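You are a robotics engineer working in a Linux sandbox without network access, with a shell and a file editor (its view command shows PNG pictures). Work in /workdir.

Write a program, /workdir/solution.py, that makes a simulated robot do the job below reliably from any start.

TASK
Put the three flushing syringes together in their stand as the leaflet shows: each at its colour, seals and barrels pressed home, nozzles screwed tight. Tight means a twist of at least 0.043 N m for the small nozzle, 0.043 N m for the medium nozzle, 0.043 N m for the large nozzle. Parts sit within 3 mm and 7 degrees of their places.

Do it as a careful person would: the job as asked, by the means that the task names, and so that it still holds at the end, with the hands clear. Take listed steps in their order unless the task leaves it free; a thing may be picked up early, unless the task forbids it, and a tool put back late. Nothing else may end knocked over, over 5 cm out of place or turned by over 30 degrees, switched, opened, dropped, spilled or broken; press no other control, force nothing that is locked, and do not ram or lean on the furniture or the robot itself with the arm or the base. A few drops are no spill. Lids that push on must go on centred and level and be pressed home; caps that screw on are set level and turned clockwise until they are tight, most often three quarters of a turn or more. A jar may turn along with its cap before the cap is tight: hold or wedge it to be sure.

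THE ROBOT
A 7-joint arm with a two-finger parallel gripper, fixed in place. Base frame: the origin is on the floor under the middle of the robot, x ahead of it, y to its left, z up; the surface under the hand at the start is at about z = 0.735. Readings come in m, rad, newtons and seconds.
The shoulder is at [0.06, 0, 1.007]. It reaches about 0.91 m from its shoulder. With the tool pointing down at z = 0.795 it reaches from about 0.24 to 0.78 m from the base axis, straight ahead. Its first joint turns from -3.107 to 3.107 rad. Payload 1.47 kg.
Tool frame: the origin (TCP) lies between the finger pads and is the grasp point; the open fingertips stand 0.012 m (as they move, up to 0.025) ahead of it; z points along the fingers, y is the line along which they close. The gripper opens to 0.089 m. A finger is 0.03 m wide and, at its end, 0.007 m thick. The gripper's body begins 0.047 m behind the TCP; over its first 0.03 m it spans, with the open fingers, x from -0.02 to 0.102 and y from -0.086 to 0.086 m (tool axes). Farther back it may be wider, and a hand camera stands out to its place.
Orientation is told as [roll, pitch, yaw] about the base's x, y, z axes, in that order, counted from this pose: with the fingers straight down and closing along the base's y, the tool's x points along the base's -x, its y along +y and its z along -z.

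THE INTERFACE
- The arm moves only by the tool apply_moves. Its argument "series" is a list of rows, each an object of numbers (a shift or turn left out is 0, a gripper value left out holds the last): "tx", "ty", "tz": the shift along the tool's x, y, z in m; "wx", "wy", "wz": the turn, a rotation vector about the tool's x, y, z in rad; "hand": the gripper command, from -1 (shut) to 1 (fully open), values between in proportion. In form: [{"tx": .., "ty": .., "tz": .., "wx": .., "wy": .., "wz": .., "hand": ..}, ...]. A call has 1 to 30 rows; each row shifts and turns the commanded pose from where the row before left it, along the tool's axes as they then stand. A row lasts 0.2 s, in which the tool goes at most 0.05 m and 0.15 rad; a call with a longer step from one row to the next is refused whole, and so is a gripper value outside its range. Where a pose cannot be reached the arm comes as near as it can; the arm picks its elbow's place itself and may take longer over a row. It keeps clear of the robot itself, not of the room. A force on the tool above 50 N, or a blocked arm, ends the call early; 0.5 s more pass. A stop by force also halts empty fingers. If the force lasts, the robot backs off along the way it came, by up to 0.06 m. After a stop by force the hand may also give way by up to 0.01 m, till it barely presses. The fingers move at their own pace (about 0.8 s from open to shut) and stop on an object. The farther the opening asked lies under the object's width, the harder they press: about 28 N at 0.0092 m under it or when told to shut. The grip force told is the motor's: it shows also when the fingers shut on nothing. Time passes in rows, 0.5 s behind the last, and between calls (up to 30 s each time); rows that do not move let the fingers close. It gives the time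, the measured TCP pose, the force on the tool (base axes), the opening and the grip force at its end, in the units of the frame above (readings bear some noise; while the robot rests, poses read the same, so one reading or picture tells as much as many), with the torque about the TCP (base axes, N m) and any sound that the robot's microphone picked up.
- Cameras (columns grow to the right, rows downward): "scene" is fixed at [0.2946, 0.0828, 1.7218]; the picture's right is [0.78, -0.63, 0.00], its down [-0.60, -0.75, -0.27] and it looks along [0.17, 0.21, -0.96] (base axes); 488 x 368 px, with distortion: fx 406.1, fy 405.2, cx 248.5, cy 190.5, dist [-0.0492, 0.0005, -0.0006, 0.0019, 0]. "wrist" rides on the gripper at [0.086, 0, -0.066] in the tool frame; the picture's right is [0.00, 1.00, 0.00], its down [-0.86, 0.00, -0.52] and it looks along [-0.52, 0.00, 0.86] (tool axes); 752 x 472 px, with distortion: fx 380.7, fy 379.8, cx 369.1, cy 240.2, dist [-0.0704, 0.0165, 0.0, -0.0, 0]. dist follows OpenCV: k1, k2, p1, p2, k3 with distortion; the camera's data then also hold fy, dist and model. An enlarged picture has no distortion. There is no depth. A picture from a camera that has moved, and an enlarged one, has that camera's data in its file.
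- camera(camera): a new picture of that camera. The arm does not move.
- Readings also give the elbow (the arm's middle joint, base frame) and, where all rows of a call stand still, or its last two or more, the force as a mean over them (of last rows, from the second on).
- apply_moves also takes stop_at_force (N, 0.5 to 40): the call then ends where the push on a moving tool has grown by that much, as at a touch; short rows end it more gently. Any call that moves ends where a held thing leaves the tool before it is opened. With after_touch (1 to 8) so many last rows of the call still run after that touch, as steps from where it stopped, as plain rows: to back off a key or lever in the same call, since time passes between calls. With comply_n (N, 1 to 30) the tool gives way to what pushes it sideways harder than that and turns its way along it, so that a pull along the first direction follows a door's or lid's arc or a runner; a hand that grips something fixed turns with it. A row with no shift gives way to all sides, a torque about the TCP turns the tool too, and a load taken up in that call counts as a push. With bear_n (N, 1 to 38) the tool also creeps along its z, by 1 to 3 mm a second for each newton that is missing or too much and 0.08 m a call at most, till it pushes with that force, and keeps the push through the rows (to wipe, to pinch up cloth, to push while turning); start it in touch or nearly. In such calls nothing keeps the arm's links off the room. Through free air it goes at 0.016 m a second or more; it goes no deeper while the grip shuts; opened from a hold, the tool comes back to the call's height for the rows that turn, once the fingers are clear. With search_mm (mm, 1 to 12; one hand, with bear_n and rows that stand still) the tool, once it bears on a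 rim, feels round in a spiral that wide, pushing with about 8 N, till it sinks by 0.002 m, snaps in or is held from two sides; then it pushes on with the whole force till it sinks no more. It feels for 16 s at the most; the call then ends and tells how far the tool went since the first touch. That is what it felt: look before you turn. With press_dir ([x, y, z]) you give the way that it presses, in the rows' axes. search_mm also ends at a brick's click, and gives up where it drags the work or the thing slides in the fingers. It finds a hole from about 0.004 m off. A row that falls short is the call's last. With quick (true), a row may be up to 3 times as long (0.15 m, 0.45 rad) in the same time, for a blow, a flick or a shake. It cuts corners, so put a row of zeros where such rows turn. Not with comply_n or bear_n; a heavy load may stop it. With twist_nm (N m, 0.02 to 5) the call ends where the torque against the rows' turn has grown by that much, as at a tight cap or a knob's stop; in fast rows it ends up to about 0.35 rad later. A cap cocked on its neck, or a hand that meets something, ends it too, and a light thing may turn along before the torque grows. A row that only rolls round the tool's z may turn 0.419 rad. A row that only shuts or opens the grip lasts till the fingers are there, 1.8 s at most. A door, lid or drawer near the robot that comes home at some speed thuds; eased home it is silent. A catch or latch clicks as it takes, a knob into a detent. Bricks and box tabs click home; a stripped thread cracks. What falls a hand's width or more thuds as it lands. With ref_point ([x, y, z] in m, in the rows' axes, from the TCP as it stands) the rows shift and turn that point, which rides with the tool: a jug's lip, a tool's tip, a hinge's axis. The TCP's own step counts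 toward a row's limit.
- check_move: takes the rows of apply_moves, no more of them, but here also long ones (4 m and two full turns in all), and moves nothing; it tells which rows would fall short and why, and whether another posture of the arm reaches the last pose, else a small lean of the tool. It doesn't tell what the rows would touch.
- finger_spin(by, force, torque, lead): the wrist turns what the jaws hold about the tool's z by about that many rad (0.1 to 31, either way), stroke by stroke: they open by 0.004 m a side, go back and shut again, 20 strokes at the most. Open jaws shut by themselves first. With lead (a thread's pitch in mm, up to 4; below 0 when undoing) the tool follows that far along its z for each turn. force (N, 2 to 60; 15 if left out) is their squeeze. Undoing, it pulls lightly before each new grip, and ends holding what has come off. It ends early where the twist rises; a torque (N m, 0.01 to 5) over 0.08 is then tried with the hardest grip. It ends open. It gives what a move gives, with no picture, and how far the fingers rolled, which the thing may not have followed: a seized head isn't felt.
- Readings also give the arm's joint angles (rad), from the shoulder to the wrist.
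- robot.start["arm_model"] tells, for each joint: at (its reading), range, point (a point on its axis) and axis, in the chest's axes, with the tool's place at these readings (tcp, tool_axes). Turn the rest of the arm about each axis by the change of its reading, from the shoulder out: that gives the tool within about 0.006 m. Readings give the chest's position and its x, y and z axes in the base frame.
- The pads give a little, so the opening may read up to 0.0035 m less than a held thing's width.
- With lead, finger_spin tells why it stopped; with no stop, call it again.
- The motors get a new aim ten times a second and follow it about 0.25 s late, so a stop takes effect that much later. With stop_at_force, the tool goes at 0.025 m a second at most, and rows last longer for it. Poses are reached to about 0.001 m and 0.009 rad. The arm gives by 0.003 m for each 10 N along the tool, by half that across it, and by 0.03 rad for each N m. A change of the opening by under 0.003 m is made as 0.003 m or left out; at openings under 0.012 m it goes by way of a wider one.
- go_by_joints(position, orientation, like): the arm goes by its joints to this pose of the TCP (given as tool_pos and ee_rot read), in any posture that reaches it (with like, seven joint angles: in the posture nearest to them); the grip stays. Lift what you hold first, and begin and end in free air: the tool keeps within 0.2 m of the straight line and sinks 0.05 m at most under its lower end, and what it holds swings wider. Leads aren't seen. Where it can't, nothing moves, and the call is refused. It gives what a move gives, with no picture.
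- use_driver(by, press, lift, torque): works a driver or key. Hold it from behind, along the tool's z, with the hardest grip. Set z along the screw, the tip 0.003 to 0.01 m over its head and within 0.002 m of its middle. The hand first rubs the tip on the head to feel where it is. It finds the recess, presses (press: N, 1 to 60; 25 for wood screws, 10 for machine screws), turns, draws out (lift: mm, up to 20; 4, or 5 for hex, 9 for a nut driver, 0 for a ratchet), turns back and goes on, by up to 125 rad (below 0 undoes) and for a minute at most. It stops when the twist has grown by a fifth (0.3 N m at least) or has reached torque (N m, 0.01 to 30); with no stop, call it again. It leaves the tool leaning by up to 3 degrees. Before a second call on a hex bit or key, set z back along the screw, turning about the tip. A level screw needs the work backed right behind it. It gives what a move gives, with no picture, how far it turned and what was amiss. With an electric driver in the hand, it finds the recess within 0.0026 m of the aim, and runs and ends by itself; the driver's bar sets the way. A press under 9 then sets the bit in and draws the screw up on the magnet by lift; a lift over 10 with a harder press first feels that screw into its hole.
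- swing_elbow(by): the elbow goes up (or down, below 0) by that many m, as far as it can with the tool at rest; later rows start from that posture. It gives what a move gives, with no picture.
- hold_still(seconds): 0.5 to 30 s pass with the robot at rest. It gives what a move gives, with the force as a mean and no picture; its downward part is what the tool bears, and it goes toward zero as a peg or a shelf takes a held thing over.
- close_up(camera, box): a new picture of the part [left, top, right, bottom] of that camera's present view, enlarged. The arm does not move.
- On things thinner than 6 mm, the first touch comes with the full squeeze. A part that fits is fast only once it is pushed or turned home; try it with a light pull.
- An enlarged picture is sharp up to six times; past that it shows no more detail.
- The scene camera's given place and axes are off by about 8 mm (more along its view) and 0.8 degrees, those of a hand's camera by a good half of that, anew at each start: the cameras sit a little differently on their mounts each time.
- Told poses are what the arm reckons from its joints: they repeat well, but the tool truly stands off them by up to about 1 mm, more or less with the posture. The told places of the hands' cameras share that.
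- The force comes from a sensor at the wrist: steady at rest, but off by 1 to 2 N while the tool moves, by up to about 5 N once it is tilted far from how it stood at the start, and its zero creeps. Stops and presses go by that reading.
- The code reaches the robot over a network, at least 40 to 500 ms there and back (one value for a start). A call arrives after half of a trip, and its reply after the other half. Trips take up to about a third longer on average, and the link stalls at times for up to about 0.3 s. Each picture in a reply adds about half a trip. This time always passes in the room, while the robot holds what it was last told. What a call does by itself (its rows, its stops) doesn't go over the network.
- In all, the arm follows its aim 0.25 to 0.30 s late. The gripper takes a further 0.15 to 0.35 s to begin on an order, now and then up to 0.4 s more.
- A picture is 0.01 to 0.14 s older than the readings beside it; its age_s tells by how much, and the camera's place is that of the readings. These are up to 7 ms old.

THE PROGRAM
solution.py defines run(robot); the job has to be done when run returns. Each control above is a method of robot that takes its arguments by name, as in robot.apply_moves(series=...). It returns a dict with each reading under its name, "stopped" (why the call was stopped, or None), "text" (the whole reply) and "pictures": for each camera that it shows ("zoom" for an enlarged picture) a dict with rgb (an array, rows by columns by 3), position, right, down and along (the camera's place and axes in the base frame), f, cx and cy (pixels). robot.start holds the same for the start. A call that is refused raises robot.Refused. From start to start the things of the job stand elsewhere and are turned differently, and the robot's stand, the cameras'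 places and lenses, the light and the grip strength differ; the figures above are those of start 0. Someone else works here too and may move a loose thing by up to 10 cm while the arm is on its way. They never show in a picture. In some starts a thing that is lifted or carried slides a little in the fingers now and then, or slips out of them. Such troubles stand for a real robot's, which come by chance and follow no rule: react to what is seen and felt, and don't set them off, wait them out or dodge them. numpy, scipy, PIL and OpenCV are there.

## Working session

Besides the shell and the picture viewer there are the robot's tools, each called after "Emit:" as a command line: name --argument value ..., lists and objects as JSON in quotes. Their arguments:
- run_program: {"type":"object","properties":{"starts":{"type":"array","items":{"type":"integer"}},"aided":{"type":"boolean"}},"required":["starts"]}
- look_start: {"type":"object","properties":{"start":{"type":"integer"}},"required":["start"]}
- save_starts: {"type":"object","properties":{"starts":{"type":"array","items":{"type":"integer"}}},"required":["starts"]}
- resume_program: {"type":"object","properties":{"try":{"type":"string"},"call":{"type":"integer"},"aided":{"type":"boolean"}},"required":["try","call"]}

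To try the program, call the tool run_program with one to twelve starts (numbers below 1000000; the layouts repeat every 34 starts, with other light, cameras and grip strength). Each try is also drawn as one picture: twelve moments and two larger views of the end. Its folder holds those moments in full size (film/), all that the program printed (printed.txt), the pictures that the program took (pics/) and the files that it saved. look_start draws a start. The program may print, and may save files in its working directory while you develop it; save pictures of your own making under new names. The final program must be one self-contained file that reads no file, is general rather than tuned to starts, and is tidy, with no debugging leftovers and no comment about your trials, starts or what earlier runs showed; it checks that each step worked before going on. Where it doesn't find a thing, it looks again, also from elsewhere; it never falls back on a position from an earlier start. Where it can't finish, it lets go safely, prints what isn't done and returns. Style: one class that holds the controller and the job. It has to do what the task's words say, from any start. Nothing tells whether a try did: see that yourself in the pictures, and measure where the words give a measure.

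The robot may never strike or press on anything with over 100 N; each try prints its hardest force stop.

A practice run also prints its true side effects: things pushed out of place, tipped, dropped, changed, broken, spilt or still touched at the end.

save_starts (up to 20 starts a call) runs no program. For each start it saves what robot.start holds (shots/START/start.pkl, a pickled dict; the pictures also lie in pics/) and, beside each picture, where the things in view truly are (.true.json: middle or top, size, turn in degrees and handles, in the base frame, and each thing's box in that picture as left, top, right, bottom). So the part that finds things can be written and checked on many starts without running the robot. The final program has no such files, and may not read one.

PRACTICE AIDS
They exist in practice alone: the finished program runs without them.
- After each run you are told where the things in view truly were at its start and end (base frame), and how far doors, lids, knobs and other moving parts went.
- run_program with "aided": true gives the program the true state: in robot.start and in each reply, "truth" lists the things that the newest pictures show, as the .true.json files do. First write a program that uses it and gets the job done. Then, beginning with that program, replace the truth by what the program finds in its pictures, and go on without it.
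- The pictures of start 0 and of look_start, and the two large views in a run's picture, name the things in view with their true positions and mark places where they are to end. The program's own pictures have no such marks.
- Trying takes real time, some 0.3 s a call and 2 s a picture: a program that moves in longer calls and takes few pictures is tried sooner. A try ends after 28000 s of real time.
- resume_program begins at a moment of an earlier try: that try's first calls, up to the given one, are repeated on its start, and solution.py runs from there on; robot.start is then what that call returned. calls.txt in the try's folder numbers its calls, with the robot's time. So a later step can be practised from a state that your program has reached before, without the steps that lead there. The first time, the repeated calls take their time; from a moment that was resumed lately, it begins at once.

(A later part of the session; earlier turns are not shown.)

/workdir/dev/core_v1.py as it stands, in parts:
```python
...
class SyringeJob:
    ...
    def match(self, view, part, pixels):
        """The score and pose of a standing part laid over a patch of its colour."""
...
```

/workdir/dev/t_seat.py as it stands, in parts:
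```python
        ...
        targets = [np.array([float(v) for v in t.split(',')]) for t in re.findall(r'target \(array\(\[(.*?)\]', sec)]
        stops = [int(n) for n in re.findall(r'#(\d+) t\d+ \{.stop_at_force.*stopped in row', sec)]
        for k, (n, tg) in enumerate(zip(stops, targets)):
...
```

Emit:
run_program --starts '[71,80,81,82,83,84,85,86,87,102,103,104]' --aided true

```text
start 71: the program ran to its end; ended at 857 s after 697 calls; force stops 0; side effects: none; picture: runs/033_start71/film.png
truly, at the start (base frame, m): syringe stand middle [0.436, 0.372, 0.745], turned -104.0 degrees; small plunger middle [0.232, 0.544, 0.789], turned -52.0 degrees; medium plunger middle [0.173, 0.498, 0.795], turned -52.0 degrees; large plunger middle [0.291, 0.59, 0.801], turned -52.0 degrees; small seal middle [0.341, 0.527, 0.745], turned -52.0 degrees; small barrel middle [0.597, 0.095, 0.788], turned -38.0 degrees; small nozzle middle [0.581, 0.203, 0.758], turned -38.0 degrees; medium seal middle [0.282, 0.481, 0.745], turned -52.0 degrees; medium barrel middle [0.689, 0.214, 0.793], turned -38.0 degrees; medium nozzle middle [0.535, 0.143, 0.758], turned -38.0 degrees; large seal middle [0.222, 0.435, 0.745], turned -52.0 degrees; large barrel middle [0.643, 0.155, 0.8], turned -38.0 degrees; large nozzle middle [0.627, 0.262, 0.758], turned -38.0 degrees; barrel tray middle [0.613, 0.178, 0.739], turned -38.0 degrees; plunger tray middle [0.257, 0.513, 0.739], turned -52.0 degrees
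truly, at the end (base frame, m): syringe stand middle [0.436, 0.372, 0.745], turned -104.0 degrees; small plunger middle [0.464, 0.452, 0.793], turned -88.0 degrees; medium plunger middle [0.443, 0.369, 0.799], turned -91.0 degrees; small barrel middle [0.464, 0.452, 0.815], turned -12.0 degrees; small nozzle middle [0.464, 0.452, 0.874], turned -18.0 degrees; medium seal middle [0.443, 0.369, 0.855], turned -79.0 degrees; medium barrel middle [0.443, 0.369, 0.82], turned -21.0 degrees; medium nozzle middle [0.443, 0.369, 0.885], turned -16.0 degrees; large seal middle [0.422, 0.287, 0.868], turned -88.0 degrees; large barrel middle [0.422, 0.287, 0.827], turned -16.0 degrees; large nozzle middle [0.422, 0.287, 0.898], turned -25.0 degrees; barrel tray middle [0.613, 0.178, 0.739], turned -38.0 degrees; plunger tray middle [0.257, 0.513, 0.739], turned -52.0 degrees
All three syringes are put together.

start 80: the program ran to its end; ended at 785 s after 666 calls; force stops 0; side effects: none; picture: runs/033_start80/film.png
truly, at the start (base frame, m): syringe stand middle [0.502, 0.292, 0.745], turned 164.0 degrees; small plunger middle [0.282, 0.562, 0.789], turned -22.0 degrees; medium plunger middle [0.254, 0.493, 0.795], turned -22.0 degrees; large plunger middle [0.311, 0.631, 0.801], turned -22.0 degrees; small seal middle [0.385, 0.601, 0.745], turned -22.0 degrees; small barrel middle [0.696, 0.064, 0.788], turned -45.0 degrees; small nozzle middle [0.694, 0.172, 0.758], turned -45.0 degrees; medium seal middle [0.356, 0.532, 0.745], turned -22.0 degrees; medium barrel middle [0.802, 0.17, 0.793], turned -45.0 degrees; medium nozzle middle [0.641, 0.119, 0.758], turned -45.0 degrees; large seal middle [0.328, 0.462, 0.745], turned -22.0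 degrees; large barrel middle [0.749, 0.117, 0.8], turned -45.0 degrees; large nozzle middle [0.746, 0.225, 0.758], turned -45.0 degrees; plunger tray middle [0.319, 0.547, 0.739], turned -22.0 degrees
truly, at the end (base frame, m): syringe stand middle [0.502, 0.292, 0.745], turned 164.0 degrees; small plunger middle [0.581, 0.262, 0.793], turned -69.0 degrees; medium plunger middle [0.499, 0.284, 0.799], turned -60.0 degrees; large plunger middle [0.417, 0.307, 0.805], turned -53.0 degrees; small seal middle [0.581, 0.262, 0.844], turned -63.0 degrees; small barrel middle [0.581, 0.262, 0.815], turned -30.0 degrees; small nozzle middle [0.581, 0.262, 0.873], turned -14.0 degrees; medium seal middle [0.499, 0.284, 0.855], turned -53.0 degrees; medium barrel middle [0.499, 0.284, 0.82], turned -28.0 degrees; medium nozzle middle [0.499, 0.284, 0.885], turned -24.0 degrees; large seal middle [0.417, 0.307, 0.868], turned -46.0 degrees; large barrel middle [0.417, 0.307, 0.827], turned -17.0 degrees; large nozzle middle [0.417, 0.307, 0.898], turned -25.0 degrees; plunger tray middle [0.319, 0.547, 0.739], turned -22.0 degrees
All three syringes are put together.

start 81: the program ran to its end; ended at 698 s after 682 calls; force stops 0; side effects: none; picture: runs/033_start81/film.png
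truly, at the start (base frame, m): syringe stand middle [0.413, 0.287, 0.745], turned 34.0 degrees; small plunger middle [0.241, 0.463, 0.789], turned -44.0 degrees; medium plunger middle [0.189, 0.409, 0.795], turned -44.0 degrees; large plunger middle [0.293, 0.517, 0.801], turned -44.0 degrees; small seal middle [0.35, 0.461, 0.745], turned -44.0 degrees; small barrel middle [0.544, 0.091, 0.788], turned -55.0 degrees; small nozzle middle [0.56, 0.198, 0.758], turned -55.0 degrees; medium seal middle [0.298, 0.408, 0.745], turned -44.0 degrees; medium barrel middle [0.667, 0.177, 0.793], turned -55.0 degrees; medium nozzle middle [0.499, 0.155, 0.758], turned -55.0 degrees; large seal middle [0.246, 0.354, 0.745], turned -44.0 degrees; large barrel middle [0.605, 0.134, 0.8], turned -55.0 degrees; large nozzle middle [0.622, 0.241, 0.758], turned -55.0 degrees; plunger tray middle [0.27, 0.435, 0.739], turned -44.0 degrees; leaflet middle [0.597, 0.605, 0.868], turned -64.0 degrees; barrel tray middle [0.583, 0.165, 0.739], turned -55.0 degrees
truly, at the end (base frame, m): syringe stand middle [0.413, 0.287, 0.745], turned 34.0 degrees; small plunger middle [0.338, 0.247, 0.793], turned -75.0 degrees; medium plunger middle [0.408, 0.293, 0.799], turned -74.0 degrees; large plunger middle [0.479, 0.341, 0.805], turned -75.0 degrees; small seal middle [0.338, 0.247, 0.844], turned -66.0 degrees; small barrel middle [0.338, 0.247, 0.815], turned -31.0 degrees; small nozzle middle [0.338, 0.248, 0.873], turned -37.0 degrees; medium seal middle [0.408, 0.293, 0.855], turned -72.0 degrees; medium barrel middle [0.408, 0.293, 0.82], turned -37.0 degrees; medium nozzle middle [0.408, 0.293, 0.885], turned -40.0 degrees; large seal middle [0.479, 0.341, 0.868], turned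 -73.0 degrees; large barrel middle [0.479, 0.341, 0.827], turned -35.0 degrees; large nozzle middle [0.479, 0.341, 0.898], turned -40.0 degrees; plunger tray middle [0.27, 0.435, 0.739], turned -44.0 degrees; barrel tray middle [0.583, 0.165, 0.739], turned -55.0 degrees
All three syringes are put together.

start 82: the program ran to its end; ended at 739 s after 637 calls; force stops 0; side effects: none; picture: runs/033_start82/film.png
truly, at the start (base frame, m): syringe stand middle [0.455, 0.344, 0.745], turned 111.0 degrees; small plunger middle [0.185, 0.495, 0.789], turned -50.0 degrees; medium plunger middle [0.127, 0.446, 0.795], turned -50.0 degrees; large plunger middle [0.242, 0.543, 0.801], turned -50.0 degrees; small seal middle [0.293, 0.482, 0.745], turned -50.0 degrees; small barrel middle [0.609, 0.05, 0.788], turned -69.0 degrees; small nozzle middle [0.651, 0.149, 0.758], turned -69.0 degrees; medium seal middle [0.236, 0.434, 0.745], turned -50.0 degrees; medium barrel middle [0.749, 0.104, 0.793], turned -69.0 degrees; medium nozzle middle [0.581, 0.122, 0.758], turned -69.0 degrees; large seal middle [0.179, 0.385, 0.745], turned -50.0 degrees; large barrel middle [0.679, 0.077, 0.8], turned -69.0 degrees; large nozzle middle [0.721, 0.176, 0.758], turned -69.0 degrees
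truly, at the end (base frame, m): syringe stand middle [0.455, 0.344, 0.745], turned 111.0 degrees; large plunger middle [0.416, 0.421, 0.805], turned -79.0 degrees; small barrel middle [0.476, 0.262, 0.815], turned -47.0 degrees; small nozzle middle [0.476, 0.262, 0.874], turned -52.0 degrees; medium seal middle [0.446, 0.341, 0.855], turned -82.0 degrees; medium barrel middle [0.446, 0.341, 0.82], turned -43.0 degrees; medium nozzle middle [0.446, 0.341, 0.885], turned -45.0 degrees; large seal middle [0.416, 0.421, 0.868], turned -80.0 degrees; large barrel middle [0.416, 0.421, 0.827], turned -34.0 degrees; large nozzle middle [0.416, 0.421, 0.898], turned -40.0 degrees; plunger tray middle [0.21, 0.464, 0.739], turned -50.0 degrees
All three syringes are put together.

start 83: the program ran to its end; ended at 818 s after 691 calls; force stops 0; side effects: none; picture: runs/033_start83/film.png
truly, at the start (base frame, m): syringe stand middle [0.443, 0.289, 0.745], turned -120.0 degrees; small plunger middle [0.262, 0.496, 0.789], turned -42.0 degrees; medium plunger middle [0.212, 0.441, 0.795], turned -42.0 degrees; large plunger middle [0.312, 0.552, 0.801], turned -42.0 degrees; small seal middle [0.372, 0.498, 0.745], turned -42.0 degrees; small barrel middle [0.661, -0.04, 0.788], turned -28.0 degrees; small nozzle middle [0.628, 0.062, 0.758], turned -28.0 degrees; medium seal middle [0.322, 0.443, 0.745], turned -42.0 degrees; medium barrel middle [0.732, 0.092, 0.793], turned -28.0 degrees; medium nozzle middle [0.593, -0.004, 0.758], turned -28.0 degrees; large seal middle [0.271, 0.387, 0.745], turned -42.0 degrees; large barrel middle [0.697, 0.026, 0.8], turned -28.0 degrees; large nozzle middle [0.663, 0.129, 0.758], turned -28.0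 degrees; barrel tray middle [0.663, 0.044, 0.739], turned -28.0 degrees
truly, at the end (base frame, m): syringe stand middle [0.443, 0.289, 0.745], turned -120.0 degrees; small plunger middle [0.493, 0.359, 0.793], turned -70.0 degrees; medium plunger middle [0.449, 0.285, 0.799], turned -79.0 degrees; large plunger middle [0.406, 0.211, 0.805], turned -85.0 degrees; small barrel middle [0.493, 0.359, 0.815], turned 14.0 degrees; small nozzle middle [0.493, 0.359, 0.874], turned 9.0 degrees; medium seal middle [0.449, 0.285, 0.855], turned -68.0 degrees; medium barrel middle [0.449, 0.285, 0.82], turned 1.0 degrees; medium nozzle middle [0.449, 0.285, 0.885], turned 5.0 degrees; large seal middle [0.406, 0.211, 0.868], turned -73.0 degrees; large barrel middle [0.406, 0.211, 0.827], turned -7.0 degrees; large nozzle middle [0.406, 0.211, 0.898], turned -18.0 degrees; plunger tray middle [0.292, 0.47, 0.739], turned -42.0 degrees; barrel tray middle [0.663, 0.044, 0.739], turned -28.0 degrees
All three syringes are put together.

start 84: the program ran to its end; ended at 791 s after 678 calls; force stops 0; side effects: none; picture: runs/033_start84/film.png
truly, at the start (base frame, m): syringe stand middle [0.477, 0.333, 0.745], turned -172.0 degrees; small plunger middle [0.25, 0.506, 0.789], turned -36.0 degrees; medium plunger middle [0.206, 0.445, 0.795], turned -36.0 degrees; large plunger middle [0.294, 0.567, 0.801], turned -36.0 degrees; small seal middle [0.359, 0.52, 0.745], turned -36.0 degrees; small barrel middle [0.673, 0.086, 0.788], turned -52.0 degrees; small nozzle middle [0.685, 0.194, 0.758], turned -52.0 degrees; medium seal middle [0.315, 0.459, 0.745], turned -36.0 degrees; medium barrel middle [0.792, 0.178, 0.793], turned -52.0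 degrees; medium nozzle middle [0.625, 0.148, 0.758], turned -52.0 degrees; large seal middle [0.271, 0.399, 0.745], turned -36.0 degrees; large barrel middle [0.732, 0.132, 0.8], turned -52.0 degrees; large nozzle middle [0.744, 0.24, 0.758], turned -52.0 degrees; plunger tray middle [0.282, 0.483, 0.739], turned -36.0 degrees; leaflet middle [0.613, 0.574, 0.868], turned -47.0 degrees; needle cup middle [0.004, 0.672, 0.752], turned -45.0 degrees
truly, at the end (base frame, m): syringe stand middle [0.477, 0.333, 0.745], turned -172.0 degrees; small plunger middle [0.561, 0.338, 0.793], turned -76.0 degrees; medium plunger middle [0.477, 0.325, 0.799], turned -73.0 degrees; large plunger middle [0.393, 0.313, 0.805], turned -63.0 degrees; small seal middle [0.561, 0.338, 0.844], turned -67.0 degrees; small barrel middle [0.561, 0.338, 0.815], turned -31.0 degrees; small nozzle middle [0.561, 0.338, 0.873], turned -39.0 degrees; medium seal middle [0.477, 0.325, 0.855], turned -63.0 degrees; medium barrel middle [0.477, 0.325, 0.82], turned -32.0 degrees; medium nozzle middle [0.477, 0.325, 0.885], turned -33.0 degrees; large seal middle [0.393, 0.313, 0.868], turned -58.0 degrees; large barrel middle [0.393, 0.313, 0.827], turned -24.0 degrees; large nozzle middle [0.393, 0.313, 0.898], turned -33.0 degrees; plunger tray middle [0.282, 0.483, 0.739], turned -36.0 degrees
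All three syringes are put together.

start 85: the program ran to its end; ended at 741 s after 705 calls; force stops 0; side effects: none; picture: runs/033_start85/film.png
truly, at the start (base frame, m): syringe stand middle [0.44, 0.357, 0.745], turned 65.0 degrees; small plunger middle [0.202, 0.607, 0.789], turned -52.0 degrees; medium plunger middle [0.143, 0.561, 0.795], turned -52.0 degrees; large plunger middle [0.261, 0.654, 0.801], turned -52.0 degrees; small seal middle [0.31, 0.591, 0.745], turned -52.0 degrees; small barrel middle [0.577, 0.017, 0.788], turned -41.0 degrees; small nozzle middle [0.568, 0.125, 0.758], turned -41.0 degrees; medium seal middle [0.251, 0.544, 0.745], turned -52.0 degrees; medium barrel middle [0.676, 0.13, 0.793], turned -41.0 degrees; medium nozzle middle [0.518, 0.068, 0.758], turned -41.0 degrees; large seal middle [0.193, 0.498, 0.745], turned -52.0 degrees; large barrel middle [0.626, 0.073, 0.8], turned -41.0 degrees; large nozzle middle [0.617, 0.181, 0.758], turned -41.0 degrees; barrel tray middle [0.598, 0.098, 0.739], turned -41.0 degrees
truly, at the end (base frame, m): syringe stand middle [0.44, 0.357, 0.745], turned 65.0 degrees; small plunger middle [0.396, 0.283, 0.793], turned -99.0 degrees; medium plunger middle [0.432, 0.36, 0.799], turned -95.0 degrees; large plunger middle [0.467, 0.438, 0.805], turned -80.0 degrees; small seal middle [0.396, 0.283, 0.844], turned -86.0 degrees; small barrel middle [0.396, 0.283, 0.815], turned -13.0 degrees; small nozzle middle [0.397, 0.283, 0.874], turned -21.0 degrees; medium seal middle [0.432, 0.36, 0.855], turned -87.0 degrees; medium barrel middle [0.432, 0.36, 0.82], turned -17.0 degrees; medium nozzle middle [0.432, 0.36, 0.885], turned -13.0 degrees;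 large seal middle [0.467, 0.438, 0.868], turned -81.0 degrees; large barrel middle [0.467, 0.438, 0.827], turned -5.0 degrees; large nozzle middle [0.467, 0.438, 0.898], turned -15.0 degrees; plunger tray middle [0.227, 0.576, 0.739], turned -52.0 degrees
All three syringes are put together.

start 86: the program ran to its end; ended at 852 s after 675 calls; force stops 0; side effects: none; picture: runs/033_start86/film.png
truly, at the start (base frame, m): syringe stand middle [0.372, 0.408, 0.745], turned -122.0 degrees; small plunger middle [0.242, 0.655, 0.789], turned -48.0 degrees; medium plunger middle [0.187, 0.605, 0.795], turned -48.0 degrees; large plunger middle [0.298, 0.706, 0.801], turned -48.0 degrees; small seal middle [0.352, 0.647, 0.745], turned -48.0 degrees; small barrel middle [0.529, 0.218, 0.788], turned -61.0 degrees; small nozzle middle [0.556, 0.323, 0.758], turned -61.0 degrees; medium seal middle [0.296, 0.596, 0.745], turned -48.0 degrees; medium barrel middle [0.66, 0.292, 0.793], turned -61.0 degrees; medium nozzle middle [0.491, 0.286, 0.758], turned -61.0 degrees; large seal middle [0.241, 0.546, 0.745], turned -48.0 degrees; large barrel middle [0.594, 0.255, 0.8], turned -61.0 degrees; large nozzle middle [0.621, 0.36, 0.758], turned -61.0 degrees; barrel tray middle [0.576, 0.288, 0.739], turned -61.0 degrees; leaflet middle [0.709, 0.56, 0.868], turned -45.0 degrees; plunger tray middle [0.269, 0.626, 0.739], turned -48.0 degrees
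truly, at the end (base frame, m): syringe stand middle [0.372, 0.408, 0.745], turned -122.0 degrees; small plunger middle [0.423, 0.475, 0.793], turned -82.0 degrees; medium plunger middle [0.378, 0.403, 0.799], turned -86.0 degrees; large plunger middle [0.333, 0.331, 0.805], turned -70.0 degrees; small seal middle [0.423, 0.475, 0.844], turned -73.0 degrees; small barrel middle [0.423, 0.475, 0.815], turned -47.0 degrees; small nozzle middle [0.423, 0.475, 0.873], turned -54.0 degrees; medium seal middle [0.378, 0.403, 0.855], turned -75.0 degrees; medium barrel middle [0.378, 0.403, 0.82], turned -48.0 degrees; medium nozzle middle [0.378, 0.403, 0.885], turned -51.0 degrees; large seal middle [0.333, 0.331, 0.868], turned -71.0 degrees; large barrel middle [0.333, 0.331, 0.827], turned -38.0 degrees; large nozzle middle [0.333, 0.331, 0.898], turned -43.0 degrees; barrel tray middle [0.576, 0.288, 0.739], turned -61.0 degrees
All three syringes are put together.

start 87: the program ran to its end; ended at 727 s after 660 calls; force stops 0; side effects: none; picture: runs/033_start87/film.png
truly, at the start (base frame, m): syringe stand middle [0.488, 0.401, 0.745], turned 83.0 degrees; small plunger middle [0.24, 0.593, 0.789], turned -11.0 degrees; medium plunger middle [0.225, 0.519, 0.795], turned -11.0 degrees; large plunger middle [0.254, 0.666, 0.801], turned -11.0 degrees; small seal middle [0.333, 0.65, 0.745], turned -11.0 degrees; small barrel middle [0.633, 0.108, 0.788], turned -50.0 degrees; small nozzle middle [0.64, 0.216, 0.758], turned -50.0 degrees; medium seal middle [0.318, 0.577, 0.745], turned -11.0 degrees; medium barrel middle [0.748, 0.204, 0.793], turned -50.0 degrees; medium nozzle middle [0.583, 0.167, 0.758], turned -50.0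 degrees; large seal middle [0.303, 0.503, 0.745], turned -11.0 degrees; large barrel middle [0.691, 0.156, 0.8], turned -50.0 degrees; large nozzle middle [0.698, 0.264, 0.758], turned -50.0 degrees; barrel tray middle [0.666, 0.185, 0.739], turned -50.0 degrees
truly, at the end (base frame, m): syringe stand middle [0.488, 0.401, 0.745], turned 83.0 degrees; large plunger middle [0.49, 0.486, 0.805], turned -32.0 degrees; large seal middle [0.49, 0.486, 0.868], turned -23.0 degrees; large barrel middle [0.49, 0.486, 0.827], turned -11.0 degrees; large nozzle middle [0.49, 0.486, 0.898], turned -20.0 degrees; plunger tray middle [0.279, 0.585, 0.739], turned -11.0 degrees
All three syringes are put together.

start 102: the program ran to its end; ended at 843 s after 692 calls; force stops 0; side effects: none; picture: runs/033_start102/film.png
truly, at the start (base frame, m): syringe stand middle [0.441, 0.337, 0.745], turned -158.0 degrees; small plunger middle [0.303, 0.555, 0.789], turned -41.0 degrees; medium plunger middle [0.254, 0.498, 0.795], turned -41.0 degrees; large plunger middle [0.352, 0.611, 0.801], turned -41.0 degrees; small seal middle [0.413, 0.559, 0.745], turned -41.0 degrees; small barrel middle [0.6, 0.075, 0.788], turned -49.0 degrees; small nozzle middle [0.606, 0.183, 0.758], turned -49.0 degrees; medium seal middle [0.364, 0.502, 0.745], turned -41.0 degrees; medium barrel middle [0.714, 0.173, 0.793], turned -49.0 degrees; medium nozzle middle [0.549, 0.134, 0.758], turned -49.0 degrees; large seal middle [0.315, 0.446, 0.745], turned -41.0 degrees; large barrel middle [0.657, 0.124, 0.8], turned -49.0 degrees; large nozzle middle [0.663, 0.232, 0.758], turned -49.0 degrees; barrel tray middle [0.632, 0.153, 0.739], turned -49.0 degrees
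truly, at the end (base frame, m): syringe stand middle [0.441, 0.338, 0.745], turned -158.0 degrees; small plunger middle [0.523, 0.362, 0.793], turned -72.0 degrees; medium plunger middle [0.444, 0.33, 0.799], turned -71.0 degrees; large plunger middle [0.365, 0.298, 0.805], turned -62.0 degrees; small seal middle [0.523, 0.362, 0.844], turned -63.0 degrees; small barrel middle [0.523, 0.362, 0.815], turned -22.0 degrees; small nozzle middle [0.523, 0.362, 0.873], turned -30.0 degrees; medium seal middle [0.444, 0.33, 0.855], turned -62.0 degrees; medium barrel middle [0.444, 0.33, 0.82], turned -21.0 degrees; medium nozzle middle [0.444, 0.33, 0.885], turned -25.0 degrees; large seal middle [0.365, 0.298, 0.868], turned -56.0 degrees; large barrel middle [0.365, 0.298, 0.827], turned -19.0 degrees; large nozzle middle [0.365, 0.298, 0.898], turned -29.0 degrees; plunger tray middle [0.333, 0.529, 0.739], turned -41.0 degrees; barrel tray middle [0.632, 0.153, 0.739], turned -49.0 degrees
All three syringes are put together.

start 103: the program ran to its end; ended at 977 s after 655 calls; force stops 0; side effects: none; picture: runs/033_start103/film.png
truly, at the start (base frame, m): syringe stand middle [0.479, 0.263, 0.745], turned 114.0 degrees; small plunger middle [0.212, 0.446, 0.789], turned -22.0 degrees; medium plunger middle [0.184, 0.376, 0.795], turned -22.0 degrees; large plunger middle [0.24, 0.515, 0.801], turned -22.0 degrees; small seal middle [0.314, 0.486, 0.745], turned -22.0 degrees; small barrel middle [0.642, 0.007, 0.788], turned -40.0 degrees; small nozzle middle [0.63, 0.114, 0.758], turned -40.0 degrees; medium seal middle [0.286, 0.416, 0.745], turned -22.0 degrees; medium barrel middle [0.738, 0.122, 0.793], turned -40.0 degrees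; medium nozzle middle [0.582, 0.057, 0.758], turned -40.0 degrees; large seal middle [0.258, 0.346, 0.745], turned -22.0 degrees; large barrel middle [0.69, 0.064, 0.8], turned -40.0 degrees; large nozzle middle [0.678, 0.172, 0.758], turned -40.0 degrees; barrel tray middle [0.661, 0.089, 0.739], turned -40.0 degrees
truly, at the end (base frame, m): syringe stand middle [0.479, 0.263, 0.745], turned 114.0 degrees; medium plunger middle [0.471, 0.261, 0.799], turned -63.0 degrees; large plunger middle [0.436, 0.337, 0.805], turned -53.0 degrees; medium seal middle [0.471, 0.261, 0.855], turned -53.0 degrees; medium barrel middle [0.471, 0.261, 0.82], turned -20.0 degrees; medium nozzle middle [0.471, 0.261, 0.885], turned 9.0 degrees; large seal middle [0.436, 0.337, 0.868], turned -44.0 degrees; large barrel middle [0.436, 0.337, 0.827], turned -7.0 degrees; large nozzle middle [0.436, 0.337, 0.898], turned -14.0 degrees; plunger tray middle [0.249, 0.431, 0.739], turned -22.0 degrees
All three syringes are put together.

start 104: the program ran to its end; ended at 829 s after 714 calls; force stops 0; side effects: none; picture: runs/033_start104/film.png
truly, at the start (base frame, m): syringe stand middle [0.493, 0.375, 0.745], turned -170.0 degrees; small plunger middle [0.31, 0.578, 0.789], turned -47.0 degrees; medium plunger middle [0.256, 0.527, 0.795], turned -47.0 degrees; large plunger middle [0.365, 0.63, 0.801], turned -47.0 degrees; small seal middle [0.42, 0.572, 0.745], turned -47.0 degrees; small barrel middle [0.65, 0.164, 0.788], turned -50.0 degrees; small nozzle middle [0.659, 0.272, 0.758], turned -50.0 degrees; medium seal middle [0.365, 0.52, 0.745], turned -47.0 degrees; medium barrel middle [0.766, 0.259, 0.793], turned -50.0 degrees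; medium nozzle middle [0.601, 0.224, 0.758], turned -50.0 degrees; large seal middle [0.31, 0.469, 0.745], turned -47.0 degrees; large barrel middle [0.708, 0.212, 0.8], turned -50.0 degrees; large nozzle middle [0.716, 0.32, 0.758], turned -50.0 degrees; plunger tray middle [0.338, 0.549, 0.739], turned -47.0 degrees
truly, at the end (base frame, m): syringe stand middle [0.493, 0.375, 0.745], turned -170.0 degrees; small plunger middle [0.578, 0.383, 0.793], turned -81.0 degrees; medium plunger middle [0.494, 0.367, 0.799], turned -79.0 degrees; large plunger middle [0.41, 0.351, 0.805], turned -70.0 degrees; small seal middle [0.578, 0.383, 0.844], turned -73.0 degrees; small barrel middle [0.578, 0.383, 0.815], turned -34.0 degrees; small nozzle middle [0.578, 0.383, 0.874], turned -105.0 degrees; medium barrel middle [0.494, 0.367, 0.82], turned -38.0 degrees; medium nozzle middle [0.494, 0.367, 0.885], turned -22.0 degrees; large seal middle [0.41, 0.351, 0.868], turned -68.0 degrees; large barrel middle [0.41, 0.351, 0.827], turned -27.0 degrees; large nozzle middle [0.41, 0.351, 0.898], turned -15.0 degrees; plunger tray middle [0.338, 0.549, 0.739], turned -47.0 degrees
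All three syringes are put together.
```

```bash
cd /workdir; cat > dev/sum2.py <<'E'
import sys, re, glob
for d in sorted(sum([glob.glob(f'/workdir/runs/{p}*') for p in sys.argv[1:]], [])):
    t = open(d + '/trace.txt').read().replace('array', ''); secs = t.split('== #')
    seats = ' '.join('%d%s' % (s.count('  target'), 'w' * s.count('WIGGLE')) for s in secs if re.match(r'\d+ t\d+ seat', s))
    snaps = [max(float(x) for x in re.findall(r'F \[\S+, \S+, (\S+)\]', s)) for s in secs if re.match(r'\d+ t\d+ press', s) and 'F [' in s]
    scr = []
    for s in secs:
        if re.match(r'\d+ t\d+ screw', s):
            tz = [float(x) for x in re.findall(r'Tz (\S+) gap \S+ .*stopped', s)]
            y = re.findall(r'\), \d+, (-?\d+)\.0', s.split('screwed')[-1])
            scr.append('%d stops %s rel %s' % (len(tz), tz[-1:] , (int(y[-1]) - int(y[-2]) + 180) % 360 - 180 if len(y) >= 2 else '?'))
    print(d.split('_')[-1], seats, '| F', ' '.join('%.0f' % f for f in snaps), '|', '; '.join(scr), '| slid', t.count('SLID'), 'missed', t.count('MISSED'), 'setback', t.count('SETBACK'), 'stand', t.count('STAND MOVED'))
E
python3 dev/sum2.py 033 031
```

```text
start70 1 1 1 1 1 1 1 1 1 1 1 1 | F 27 30 18 20 26 28 | 3 stops [-0.02] rel -75; 3 stops [-0.01] rel 16; 3 stops [-0.01] rel 15 | slid 0 missed 0 setback 0 stand 0
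start71 1 1 1 1 1 4 1 1 1 1 1 1 | F 25 18 28 16 14 23 | 3 stops [0.0] rel -7; 3 stops [-0.01] rel 7; 3 stops [0.0] rel -3 | slid 2 missed 2 setback 0 stand 0
start72 1 1 1 1 1 1 1 1 1 1 1 1 | F 16 22 19 22 17 23 | 3 stops [-0.01] rel -6; 3 stops [0.0] rel -2; 3 stops [0.0] rel -7 | slid 1 missed 0 setback 0 stand 0
start73 1 1 1 1 1 1 1 1 1 1 1 1 | F 17 28 26 15 27 15 | 3 stops [0.0] rel -8; 3 stops [0.0] rel 6; 3 stops [0.0] rel -9 | slid 0 missed 0 setback 0 stand 0
start74 1 1 1 1 2 1 1 1 1 1 1 1 | F 14 15 19 16 27 14 | 3 stops [-0.01] rel -11; 3 stops [-0.02] rel 6; 3 stops [-0.03] rel -7 | slid 0 missed 0 setback 0 stand 0
start75 1 1 1 1 1 2 1 1 2 1 1 1 | F 12 16 19 20 29 20 | 3 stops [0.02] rel -8; 3 stops [0.02] rel 2; 3 stops [0.01] rel -10 | slid 2 missed 0 setback 1 stand 0
start76 1 1 1 1 1 1 1 1 1 1 1 1 | F 20 30 30 21 20 29 | 3 stops [-0.01] rel -5; 3 stops [-0.01] rel -5; 3 stops [0.01] rel -8 | slid 0 missed 0 setback 0 stand 0
start77 1 1 1 1 1 2 1 1 1 1 1 1 | F 19 27 30 18 22 23 | 3 stops [-0.01] rel 2; 3 stops [-0.02] rel -3; 3 stops [-0.02] rel -9 | slid 1 missed 0 setback 0 stand 0
start78 1 1 1 1 1 2 1 1 1 1 1 1 | F 14 30 17 11 21 16 | 3 stops [0.0] rel -4; 3 stops [0.01] rel 5; 3 stops [0.02] rel -68 | slid 1 missed 2 setback 0 stand 0
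start79 1 1 1 1 1 2 1 1 1 1 1 2 | F 20 32 23 20 29 18 | 3 stops [0.0] rel -9; 3 stops [0.0] rel 0; 3 stops [-0.01] rel 3 | slid 2 missed 0 setback 0 stand 0
start80 1 1 1 1 1 4 1 1 1 1 1 1 | F 25 17 14 17 25 30 | 3 stops [-0.02] rel 19; 3 stops [-0.01] rel 8; 3 stops [-0.02] rel -8 | slid 0 missed 0 setback 0 stand 0
start81 1 1 1 1 1 4 1 1 1 1 1 1 | F 32 13 29 12 22 29 | 3 stops [0.01] rel -9; 3 stops [0.0] rel -7; 3 stops [0.0] rel -11 | slid 0 missed 0 setback 0 stand 0
start102 1 1 1 1 1 1 1 1 1w 1 1 1 | F 15 29 21 23 18 14 | 3 stops [0.01] rel -8; 3 stops [0.02] rel -4; 3 stops [0.03] rel -10 | slid 0 missed 0 setback 0 stand 0
start103 1 1 1 1 1 1 1w 1 1 1 1 1 | F 23 26 26 9 21 23 | 3 stops [-0.01] rel 7; 3 stops [-0.01] rel 29; 3 stops [-0.01] rel -7 | slid 0 missed 0 setback 0 stand 0
start104 1 1 1 1 1 1w 1 1 1 2w 1 1 | F 22 16 24 11 30 18 | 3 stops [0.0] rel -71; 3 stops [0.0] rel 16; 3 stops [0.0] rel 12 | slid 0 missed 0 setback 0 stand 0
start71 2 1 1 1 1 1w 1 1 1 1 1 1 | F 23 17 29 15 15 23 | 3 stops [0.0] rel -6; 3 stops [0.01] rel 5; 3 stops [0.01] rel -9 | slid 5 missed 0 setback 0 stand 0
start80 1 1 1 1 1 1w 1 1 1 1 1 1 | F 25 16 14 16 25 27 | 3 stops [-0.03] rel 16; 3 stops [-0.01] rel 4; 3 stops [-0.02] rel -8 | slid 0 missed 0 setback 0 stand 0
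start81 1 1 1 1 1 1 1 1 1 2w 1 1 | F 34 14 28 11 19 28 | 3 stops [0.01] rel -6; 3 stops [0.0] rel -3; 3 stops [0.0] rel -5 | slid 2 missed 0 setback 0 stand 0
start82 1 1 1 1 1 1 1 1 1 1 1 1 | F 17 17 24 22 21 20 | 3 stops [-0.01] rel -5; 3 stops [-0.02] rel -2; 3 stops [-0.01] rel -6 | slid 1 missed 0 setback 0 stand 0
start83 1 1 1 1 1 1w 1 1 1 1 1 1 | F 31 24 14 16 20 29 | 3 stops [0.0] rel -5; 3 stops [0.0] rel 4; 3 stops [0.01] rel -11 | slid 2 missed 2 setback 0 stand 0
start84 1 1 1 1 1 1w 1 1 1 1 1 1 | F 8 16 24 21 15 25 | 3 stops [-0.01] rel -8; 3 stops [0.0] rel -1; 3 stops [0.0] rel -9 | slid 0 missed 0 setback 0 stand 0
start85 1 1 1 1 1 1w 1 1 1 2w 1 1 | F 13 19 16 11 26 19 | 3 stops [0.0] rel -8; 3 stops [-0.01] rel 4; 3 stops [-0.01] rel -10 | slid 0 missed 0 setback 0 stand 0
start86 1 1 1 1 1 1w 1 1 1 1 1 1 | F 14 23 28 14 18 20 | 3 stops [0.0] rel -7; 3 stops [-0.01] rel -3; 3 stops [0.01] rel -5 | slid 0 missed 0 setback 0 stand 0
start87 1 1 1 1 1 1 1 1 1 1 1 1 | F 21 20 28 14 29 26 | 3 stops [0.0] rel -10; 3 stops [-0.01] rel 5; 3 stops [0.0] rel -9 | slid 0 missed 0 setback 0 stand 0
```

View /workdir/runs/033_start87/film.png

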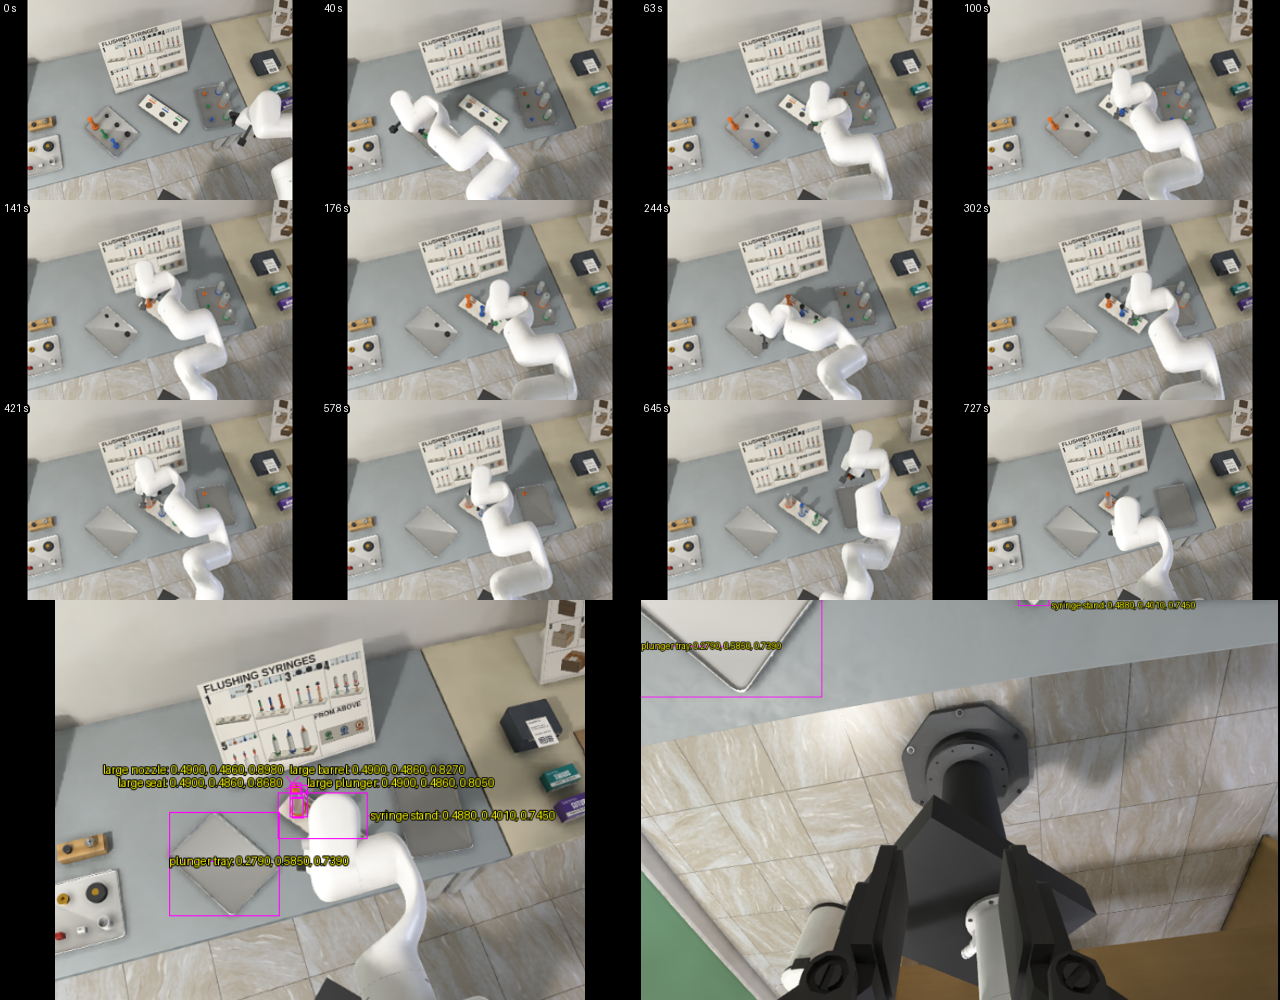

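```bash
cd /workdir; for r in 104 81 85; do sed -n '/locate small nozzle/,/screw small nozzle/p' runs/033_start$r/trace.txt | sed 's/array//g; s/stopped in row/row/; s/: the force on the tool changed.*//' | cut -c1-150; echo; done; sed -n '/seat small plunger/,/locate medium plunger/p' runs/033_start71/trace.txt | sed 's/array//g; s/stopped in row/row/; s/: the force on the tool changed.*//' | cut -c1-150; grep -h SLID runs/033_start{81,82,83,71}/trace.txt runs/031_start{72,75,77}/trace.txt | sed 's/array//g' | cut -c1-120
```

```text
== #424 t485 locate small nozzle [ 0.12  0.15  0.7   1.99 -0.11  1.04 -2.56]
  located (([658.71, 270.3 , 758.58]), 0) dz 0.8 (([659., 272., 758.]), 0, -50.0, '')
      #436 t504 {'stop_at_force': 4} 9 [658.2 271.3 767.9] [0.0, 0.002, 1.004] F [0.3, 0.3, 0.2] Tz 0.0 gap 0.036  
  hold [ 0.39  0.   28.73] [ 0.  0. -1.] gap 0.0161 rel yaw -5.70 lean 0 
== #441 t508 seat small nozzle [ 0.6   0.87 -0.26  1.32  0.24  0.99  2.44]
  in hand  gap 0.0161 truth-belief (([-0.63,  1.66,  0.61]), 0, '')
  target (([578.83, 379.58, 743.  ]), ([ 0.2 , -0.94,  0.  ])) (([579., 383., 793.]), 0, -76.0, '')
      #463 t535 {'stop_at_force': 3.5} 7 [579.  380.9 892.3] [0.002, 0.0, 0.129] F [0.3, 0.5, 0.7] Tz 0.0 gap 0.0161  row 5
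  in hand  gap 0.0161 truth-belief (([-0.26,  1.82, -0.3 ]), 0, '')
  WIGGLE
      #467 t542 {'stop_at_force': 3.5} 5 [579.2 381.2 892.2] [0.005, -0.005, 0.129] F [0.3, 0.4, 0.8] Tz 0.0 gap 0.0161  row 4
  in hand  gap 0.0161 truth-belief (([ 0.06,  1.47, -0.35]), 0, '')
  in hand  gap 0.0161 truth-belief (([-0.67,  1.48,  0.29]), 1, '')
  target (([578.99, 379.84, 743.  ]), ([ 0.25, -0.93,  0.  ])) (([579., 383., 793.]), 0, -77.0, '')
      #488 t558 {'stop_at_force': 3.5} 7 [578.7 382.  888.5] [-0.007, 0.009, 0.138] F [0.2, 0.4, 1.0] Tz 0.01 gap 0.0161  row 5
  seated 0.1902338516231311 (([579., 382., 879.]), 1, -100.0, '')
== #491 t561 screw small nozzle [ 0.23  0.78  0.63  1.28 -0.45  1.24 -2.41]

== #409 t411 locate small nozzle [ 0.6   0.26  0.09  1.81 -0.02  1.08 -2.63]
  located (([559.78, 198.35, 757.99]), 0) dz 0.2 (([560., 198., 758.]), 0, -55.0, '')
      #420 t424 {'stop_at_force': 4} 9 [560.  197.7 768.2] [-0.003, 0.0, -0.12] F [-0.4, 0.0, 0.2] Tz 0.02 gap 0.0361  
  hold [ 0.28  0.   27.96] [-0. -0. -1.] gap 0.016 rel yaw -0.50 lean 0 
== #425 t427 seat small nozzle [ 0.37  0.49  0.01  1.96 -0.01  0.7  -2.63]
  in hand  gap 0.016 truth-belief (([-1.05, -0.3 , -0.01]), 0, '')
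  target (([337.3 , 245.85, 743.  ]), ([ 0.07, -1.13,  0.  ])) (([338., 247., 793.]), 0, -70.0, '')
      #436 t436 {'stop_at_force': 3.5} 7 [338.7 245.4 891.5] [-0.003, 0.002, 0.223] F [-0.1, 0.1, 0.8] Tz 0.02 gap 0.016  row 5
  in hand  gap 0.016 truth-belief (([-0.47, -0.97, -0.5 ]), 0, '')
  WIGGLE
      #439 t442  21 [338.5 246.  891.4] [0.0, -0.004, 0.223] F [-0.4, -0.2, 3.9] Tz 0.01 gap 0.016  
      #440 t443 {'stop_at_force': 3.5} 4 [338.6 246.5 891.5] [-0.002, 0.0, 0.223] F [-0.4, -0.3, 0.8] Tz 0.01 gap 0.016  row 3
  in hand  gap 0.016 truth-belief (([-0.2 , -0.95,  0.35]), 0, '')
  in hand  gap 0.016 truth-belief (([-0.13, -0.54,  0.27]), 0, '')
  target (([337.46, 245.84, 743.  ]), ([ 0.08, -1.26,  0.  ])) (([338., 247., 793.]), 0, -70.0, '')
      #461 t457 {'stop_at_force': 3.5} 7 [338.5 245.5 887.8] [-0.002, 0.0, 0.232] F [-0.9, 0.1, 0.9] Tz 0.01 gap 0.016  row 5
  seated 0.4532393080853153 (([338., 245., 879.]), 0, -35.0, '')
== #464 t459 screw small nozzle [ 0.52 -0.22  0.2   2.52  0.06  0.84 -2.7 ]

== #436 t445 locate small nozzle [ 0.63  0.46  0.25  1.52 -0.12  1.17 -2.57]
  located (([566.39, 125.88, 757.38]), 0) dz -0.4 (([568., 125., 758.]), 0, -41.0, '')
      #447 t459 {'stop_at_force': 4} 9 [568.5 124.2 767.5] [0.0, -0.002, -0.248] F [-0.1, -1.2, 0.9] Tz 0.01 gap 0.0359  
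  hold [ 0.09 -0.   28.42] [-0.  0. -1.] gap 0.0157 rel yaw -0.50 lean 0 
== #452 t462 seat small nozzle [ 0.16  0.44  0.08  2.03 -0.06  0.67 -2.61]
  in hand  gap 0.0157 truth-belief (([-0.58, -1.56, -0.91]), 0, '')
  target (([395.96, 285.84, 743.  ]), ([0.04, 0.91, 0.  ])) (([398., 284., 793.]), 0, -89.0, '')
      #473 t478 {'stop_at_force': 3.5} 7 [397.7 285.4 891.1] [0.002, 0.002, 0.211] F [-0.1, -1.3, 1.1] Tz -0.01 gap 0.0157  row 5
  in hand  gap 0.0157 truth-belief (([-1.11, -1.82, -0.96]), 0, '')
  WIGGLE
      #476 t483  21 [397.3 285.1 891. ] [0.004, -0.002, 0.211] F [0.2, -1.3, 4.0] Tz -0.01 gap 0.0157  
      #477 t485 {'stop_at_force': 3.5} 4 [397.9 285.4 890.7] [0.002, 0.0, 0.209] F [0.3, -1.5, 0.4] Tz 0.0 gap 0.0157  row 3
  in hand  gap 0.0157 truth-belief (([-0.92, -0.84, -0.45]), 0, '')
  in hand  gap 0.0157 truth-belief (([-0.71, -1.67, -0.26]), 0, '')
  target (([395.85, 285.96, 743.  ]), ([0.07, 0.92, 0.  ])) (([398., 284., 793.]), 0, -88.0, '')
      #491 t494 {'stop_at_force': 3.5} 7 [397.2 284.5 887.7] [0.002, -0.002, 0.201] F [0.1, -1.2, 1.1] Tz 0.01 gap 0.0157  row 6
  seated 4.163336342344337e-14 (([397., 285., 879.]), 0, -15.0, '')
== #494 t496 screw small nozzle [ 0.35  0.01  0.35  2.27 -0.    0.85 -2.64]

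== #38 t59 seat small plunger [ 0.89  0.5   0.43  1.77 -0.26  0.92 -2.47]
  in hand SLID [ 1.15  0.   -2.45] tilt -0.9 gap 0.0148 truth-belief (([ 0.57,  1.44, -0.33]), 1, '')
  target (([465.14, 450.76, 743.  ]), ([0., 0., 0.])) (([466., 452., 824.]), 1, -76.0, '')
      #55 t78 {'stop_at_force': 3.5} 9 [463.7 451.8 844.9] [-0.002, -0.023, 0.342] F [0.1, -0.3, -0.3] Tz 0.01 gap 0.0148  row 4
  in hand SLID [-0.41  0.    1.8 ] tilt 0.3 gap 0.0148 truth-belief (([-0.03,  1.21,  1.3 ]), 1, '')
  in hand  gap 0.0148 truth-belief (([-0.03,  1.08, -0.77]), 1, '')
  target (([465.03, 450.94, 743.  ]), ([0., 0., 0.])) (([464., 451., 826.]), 1, -77.0, '')
      #69 t91 {'stop_at_force': 3.5} 9 [464.3 452.6 833.9] [0.001, -0.012, 0.333] F [0.5, -0.1, 1.6] Tz 0.01 gap 0.0148  
      #70 t92 {'stop_at_force': 4.5} 2 [464.8 452.7 833.9] [0.001, -0.01, 0.333] F [0.2, -0.3, 0.8] Tz 0.0 gap 0.0148  row 2
  seated 0.0 (([465., 452., 793.]), 1, -77.0, '')
== #74 t97 locate medium plunger [ 0.6   0.52  0.31  1.52 -0.17  1.12 -2.53]
  in hand SLID [1.02 0.   4.08] tilt -0.7 gap 0.0193 truth-belief (([ 0.45, -0.93,  4.19]), 0, '')
  in hand SLID [1.57 0.   2.92] tilt -0.9 gap 0.0241 truth-belief (([ 1.05, -0.21,  2.91]), 0, '')
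  in hand SLID [-0.1  -0.    1.75] tilt 0.1 gap 0.024 truth-belief (([-0.52,  1.25,  2.34]), 0, '')
  in hand SLID [ 1.61  0.   -1.58] tilt -7.9 gap 0.0156 truth-belief (([-0.78, -0.57,  0.87]), 0, '')
  in hand SLID [-1.17  0.    1.52] tilt 6.7 gap 0.0156 truth-belief (([ 0.38, -0.95,  2.63]), 6, '')
  in hand SLID [ 1.15  0.   -2.45] tilt -0.9 gap 0.0148 truth-belief (([ 0.57,  1.44, -0.33]), 1, '')
  in hand SLID [-0.41  0.    1.8 ] tilt 0.3 gap 0.0148 truth-belief (([-0.03,  1.21,  1.3 ]), 1, '')
  in hand SLID [1.14 0.   3.58] tilt -0.7 gap 0.0245 truth-belief (([0.81, 0.49, 4.14]), 1, '')
  in hand SLID [1.87 0.   3.37] tilt -1.4 gap 0.0275 truth-belief (([1.71, 0.65, 3.87]), 1, '')
  in hand SLID [0.14 0.   2.08] tilt -0.7 gap 0.0156 truth-belief (([0.28, 1.2 , 1.66]), 0, '')
  in hand SLID [ 1.4   0.   -1.28] tilt -1.0 gap 0.0284 truth-belief (([ 1.32, -1.51, -0.67]), 0, '')
  in hand SLID [ 0.72  0.   -1.52] tilt -0.6 gap 0.0275 truth-belief (([-1.15, -0.69, -0.57]), 0, '')
  in hand SLID [ 0.89  0.   -1.51] tilt -0.6 gap 0.0328 truth-belief (([-0.61, -0.97, -0.37]), 0, '')
  in hand SLID [-0.27  0.    1.48] tilt 1.3 gap 0.0215 truth-belief (([-0.01,  1.3 ,  0.4 ]), 0, '')
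```

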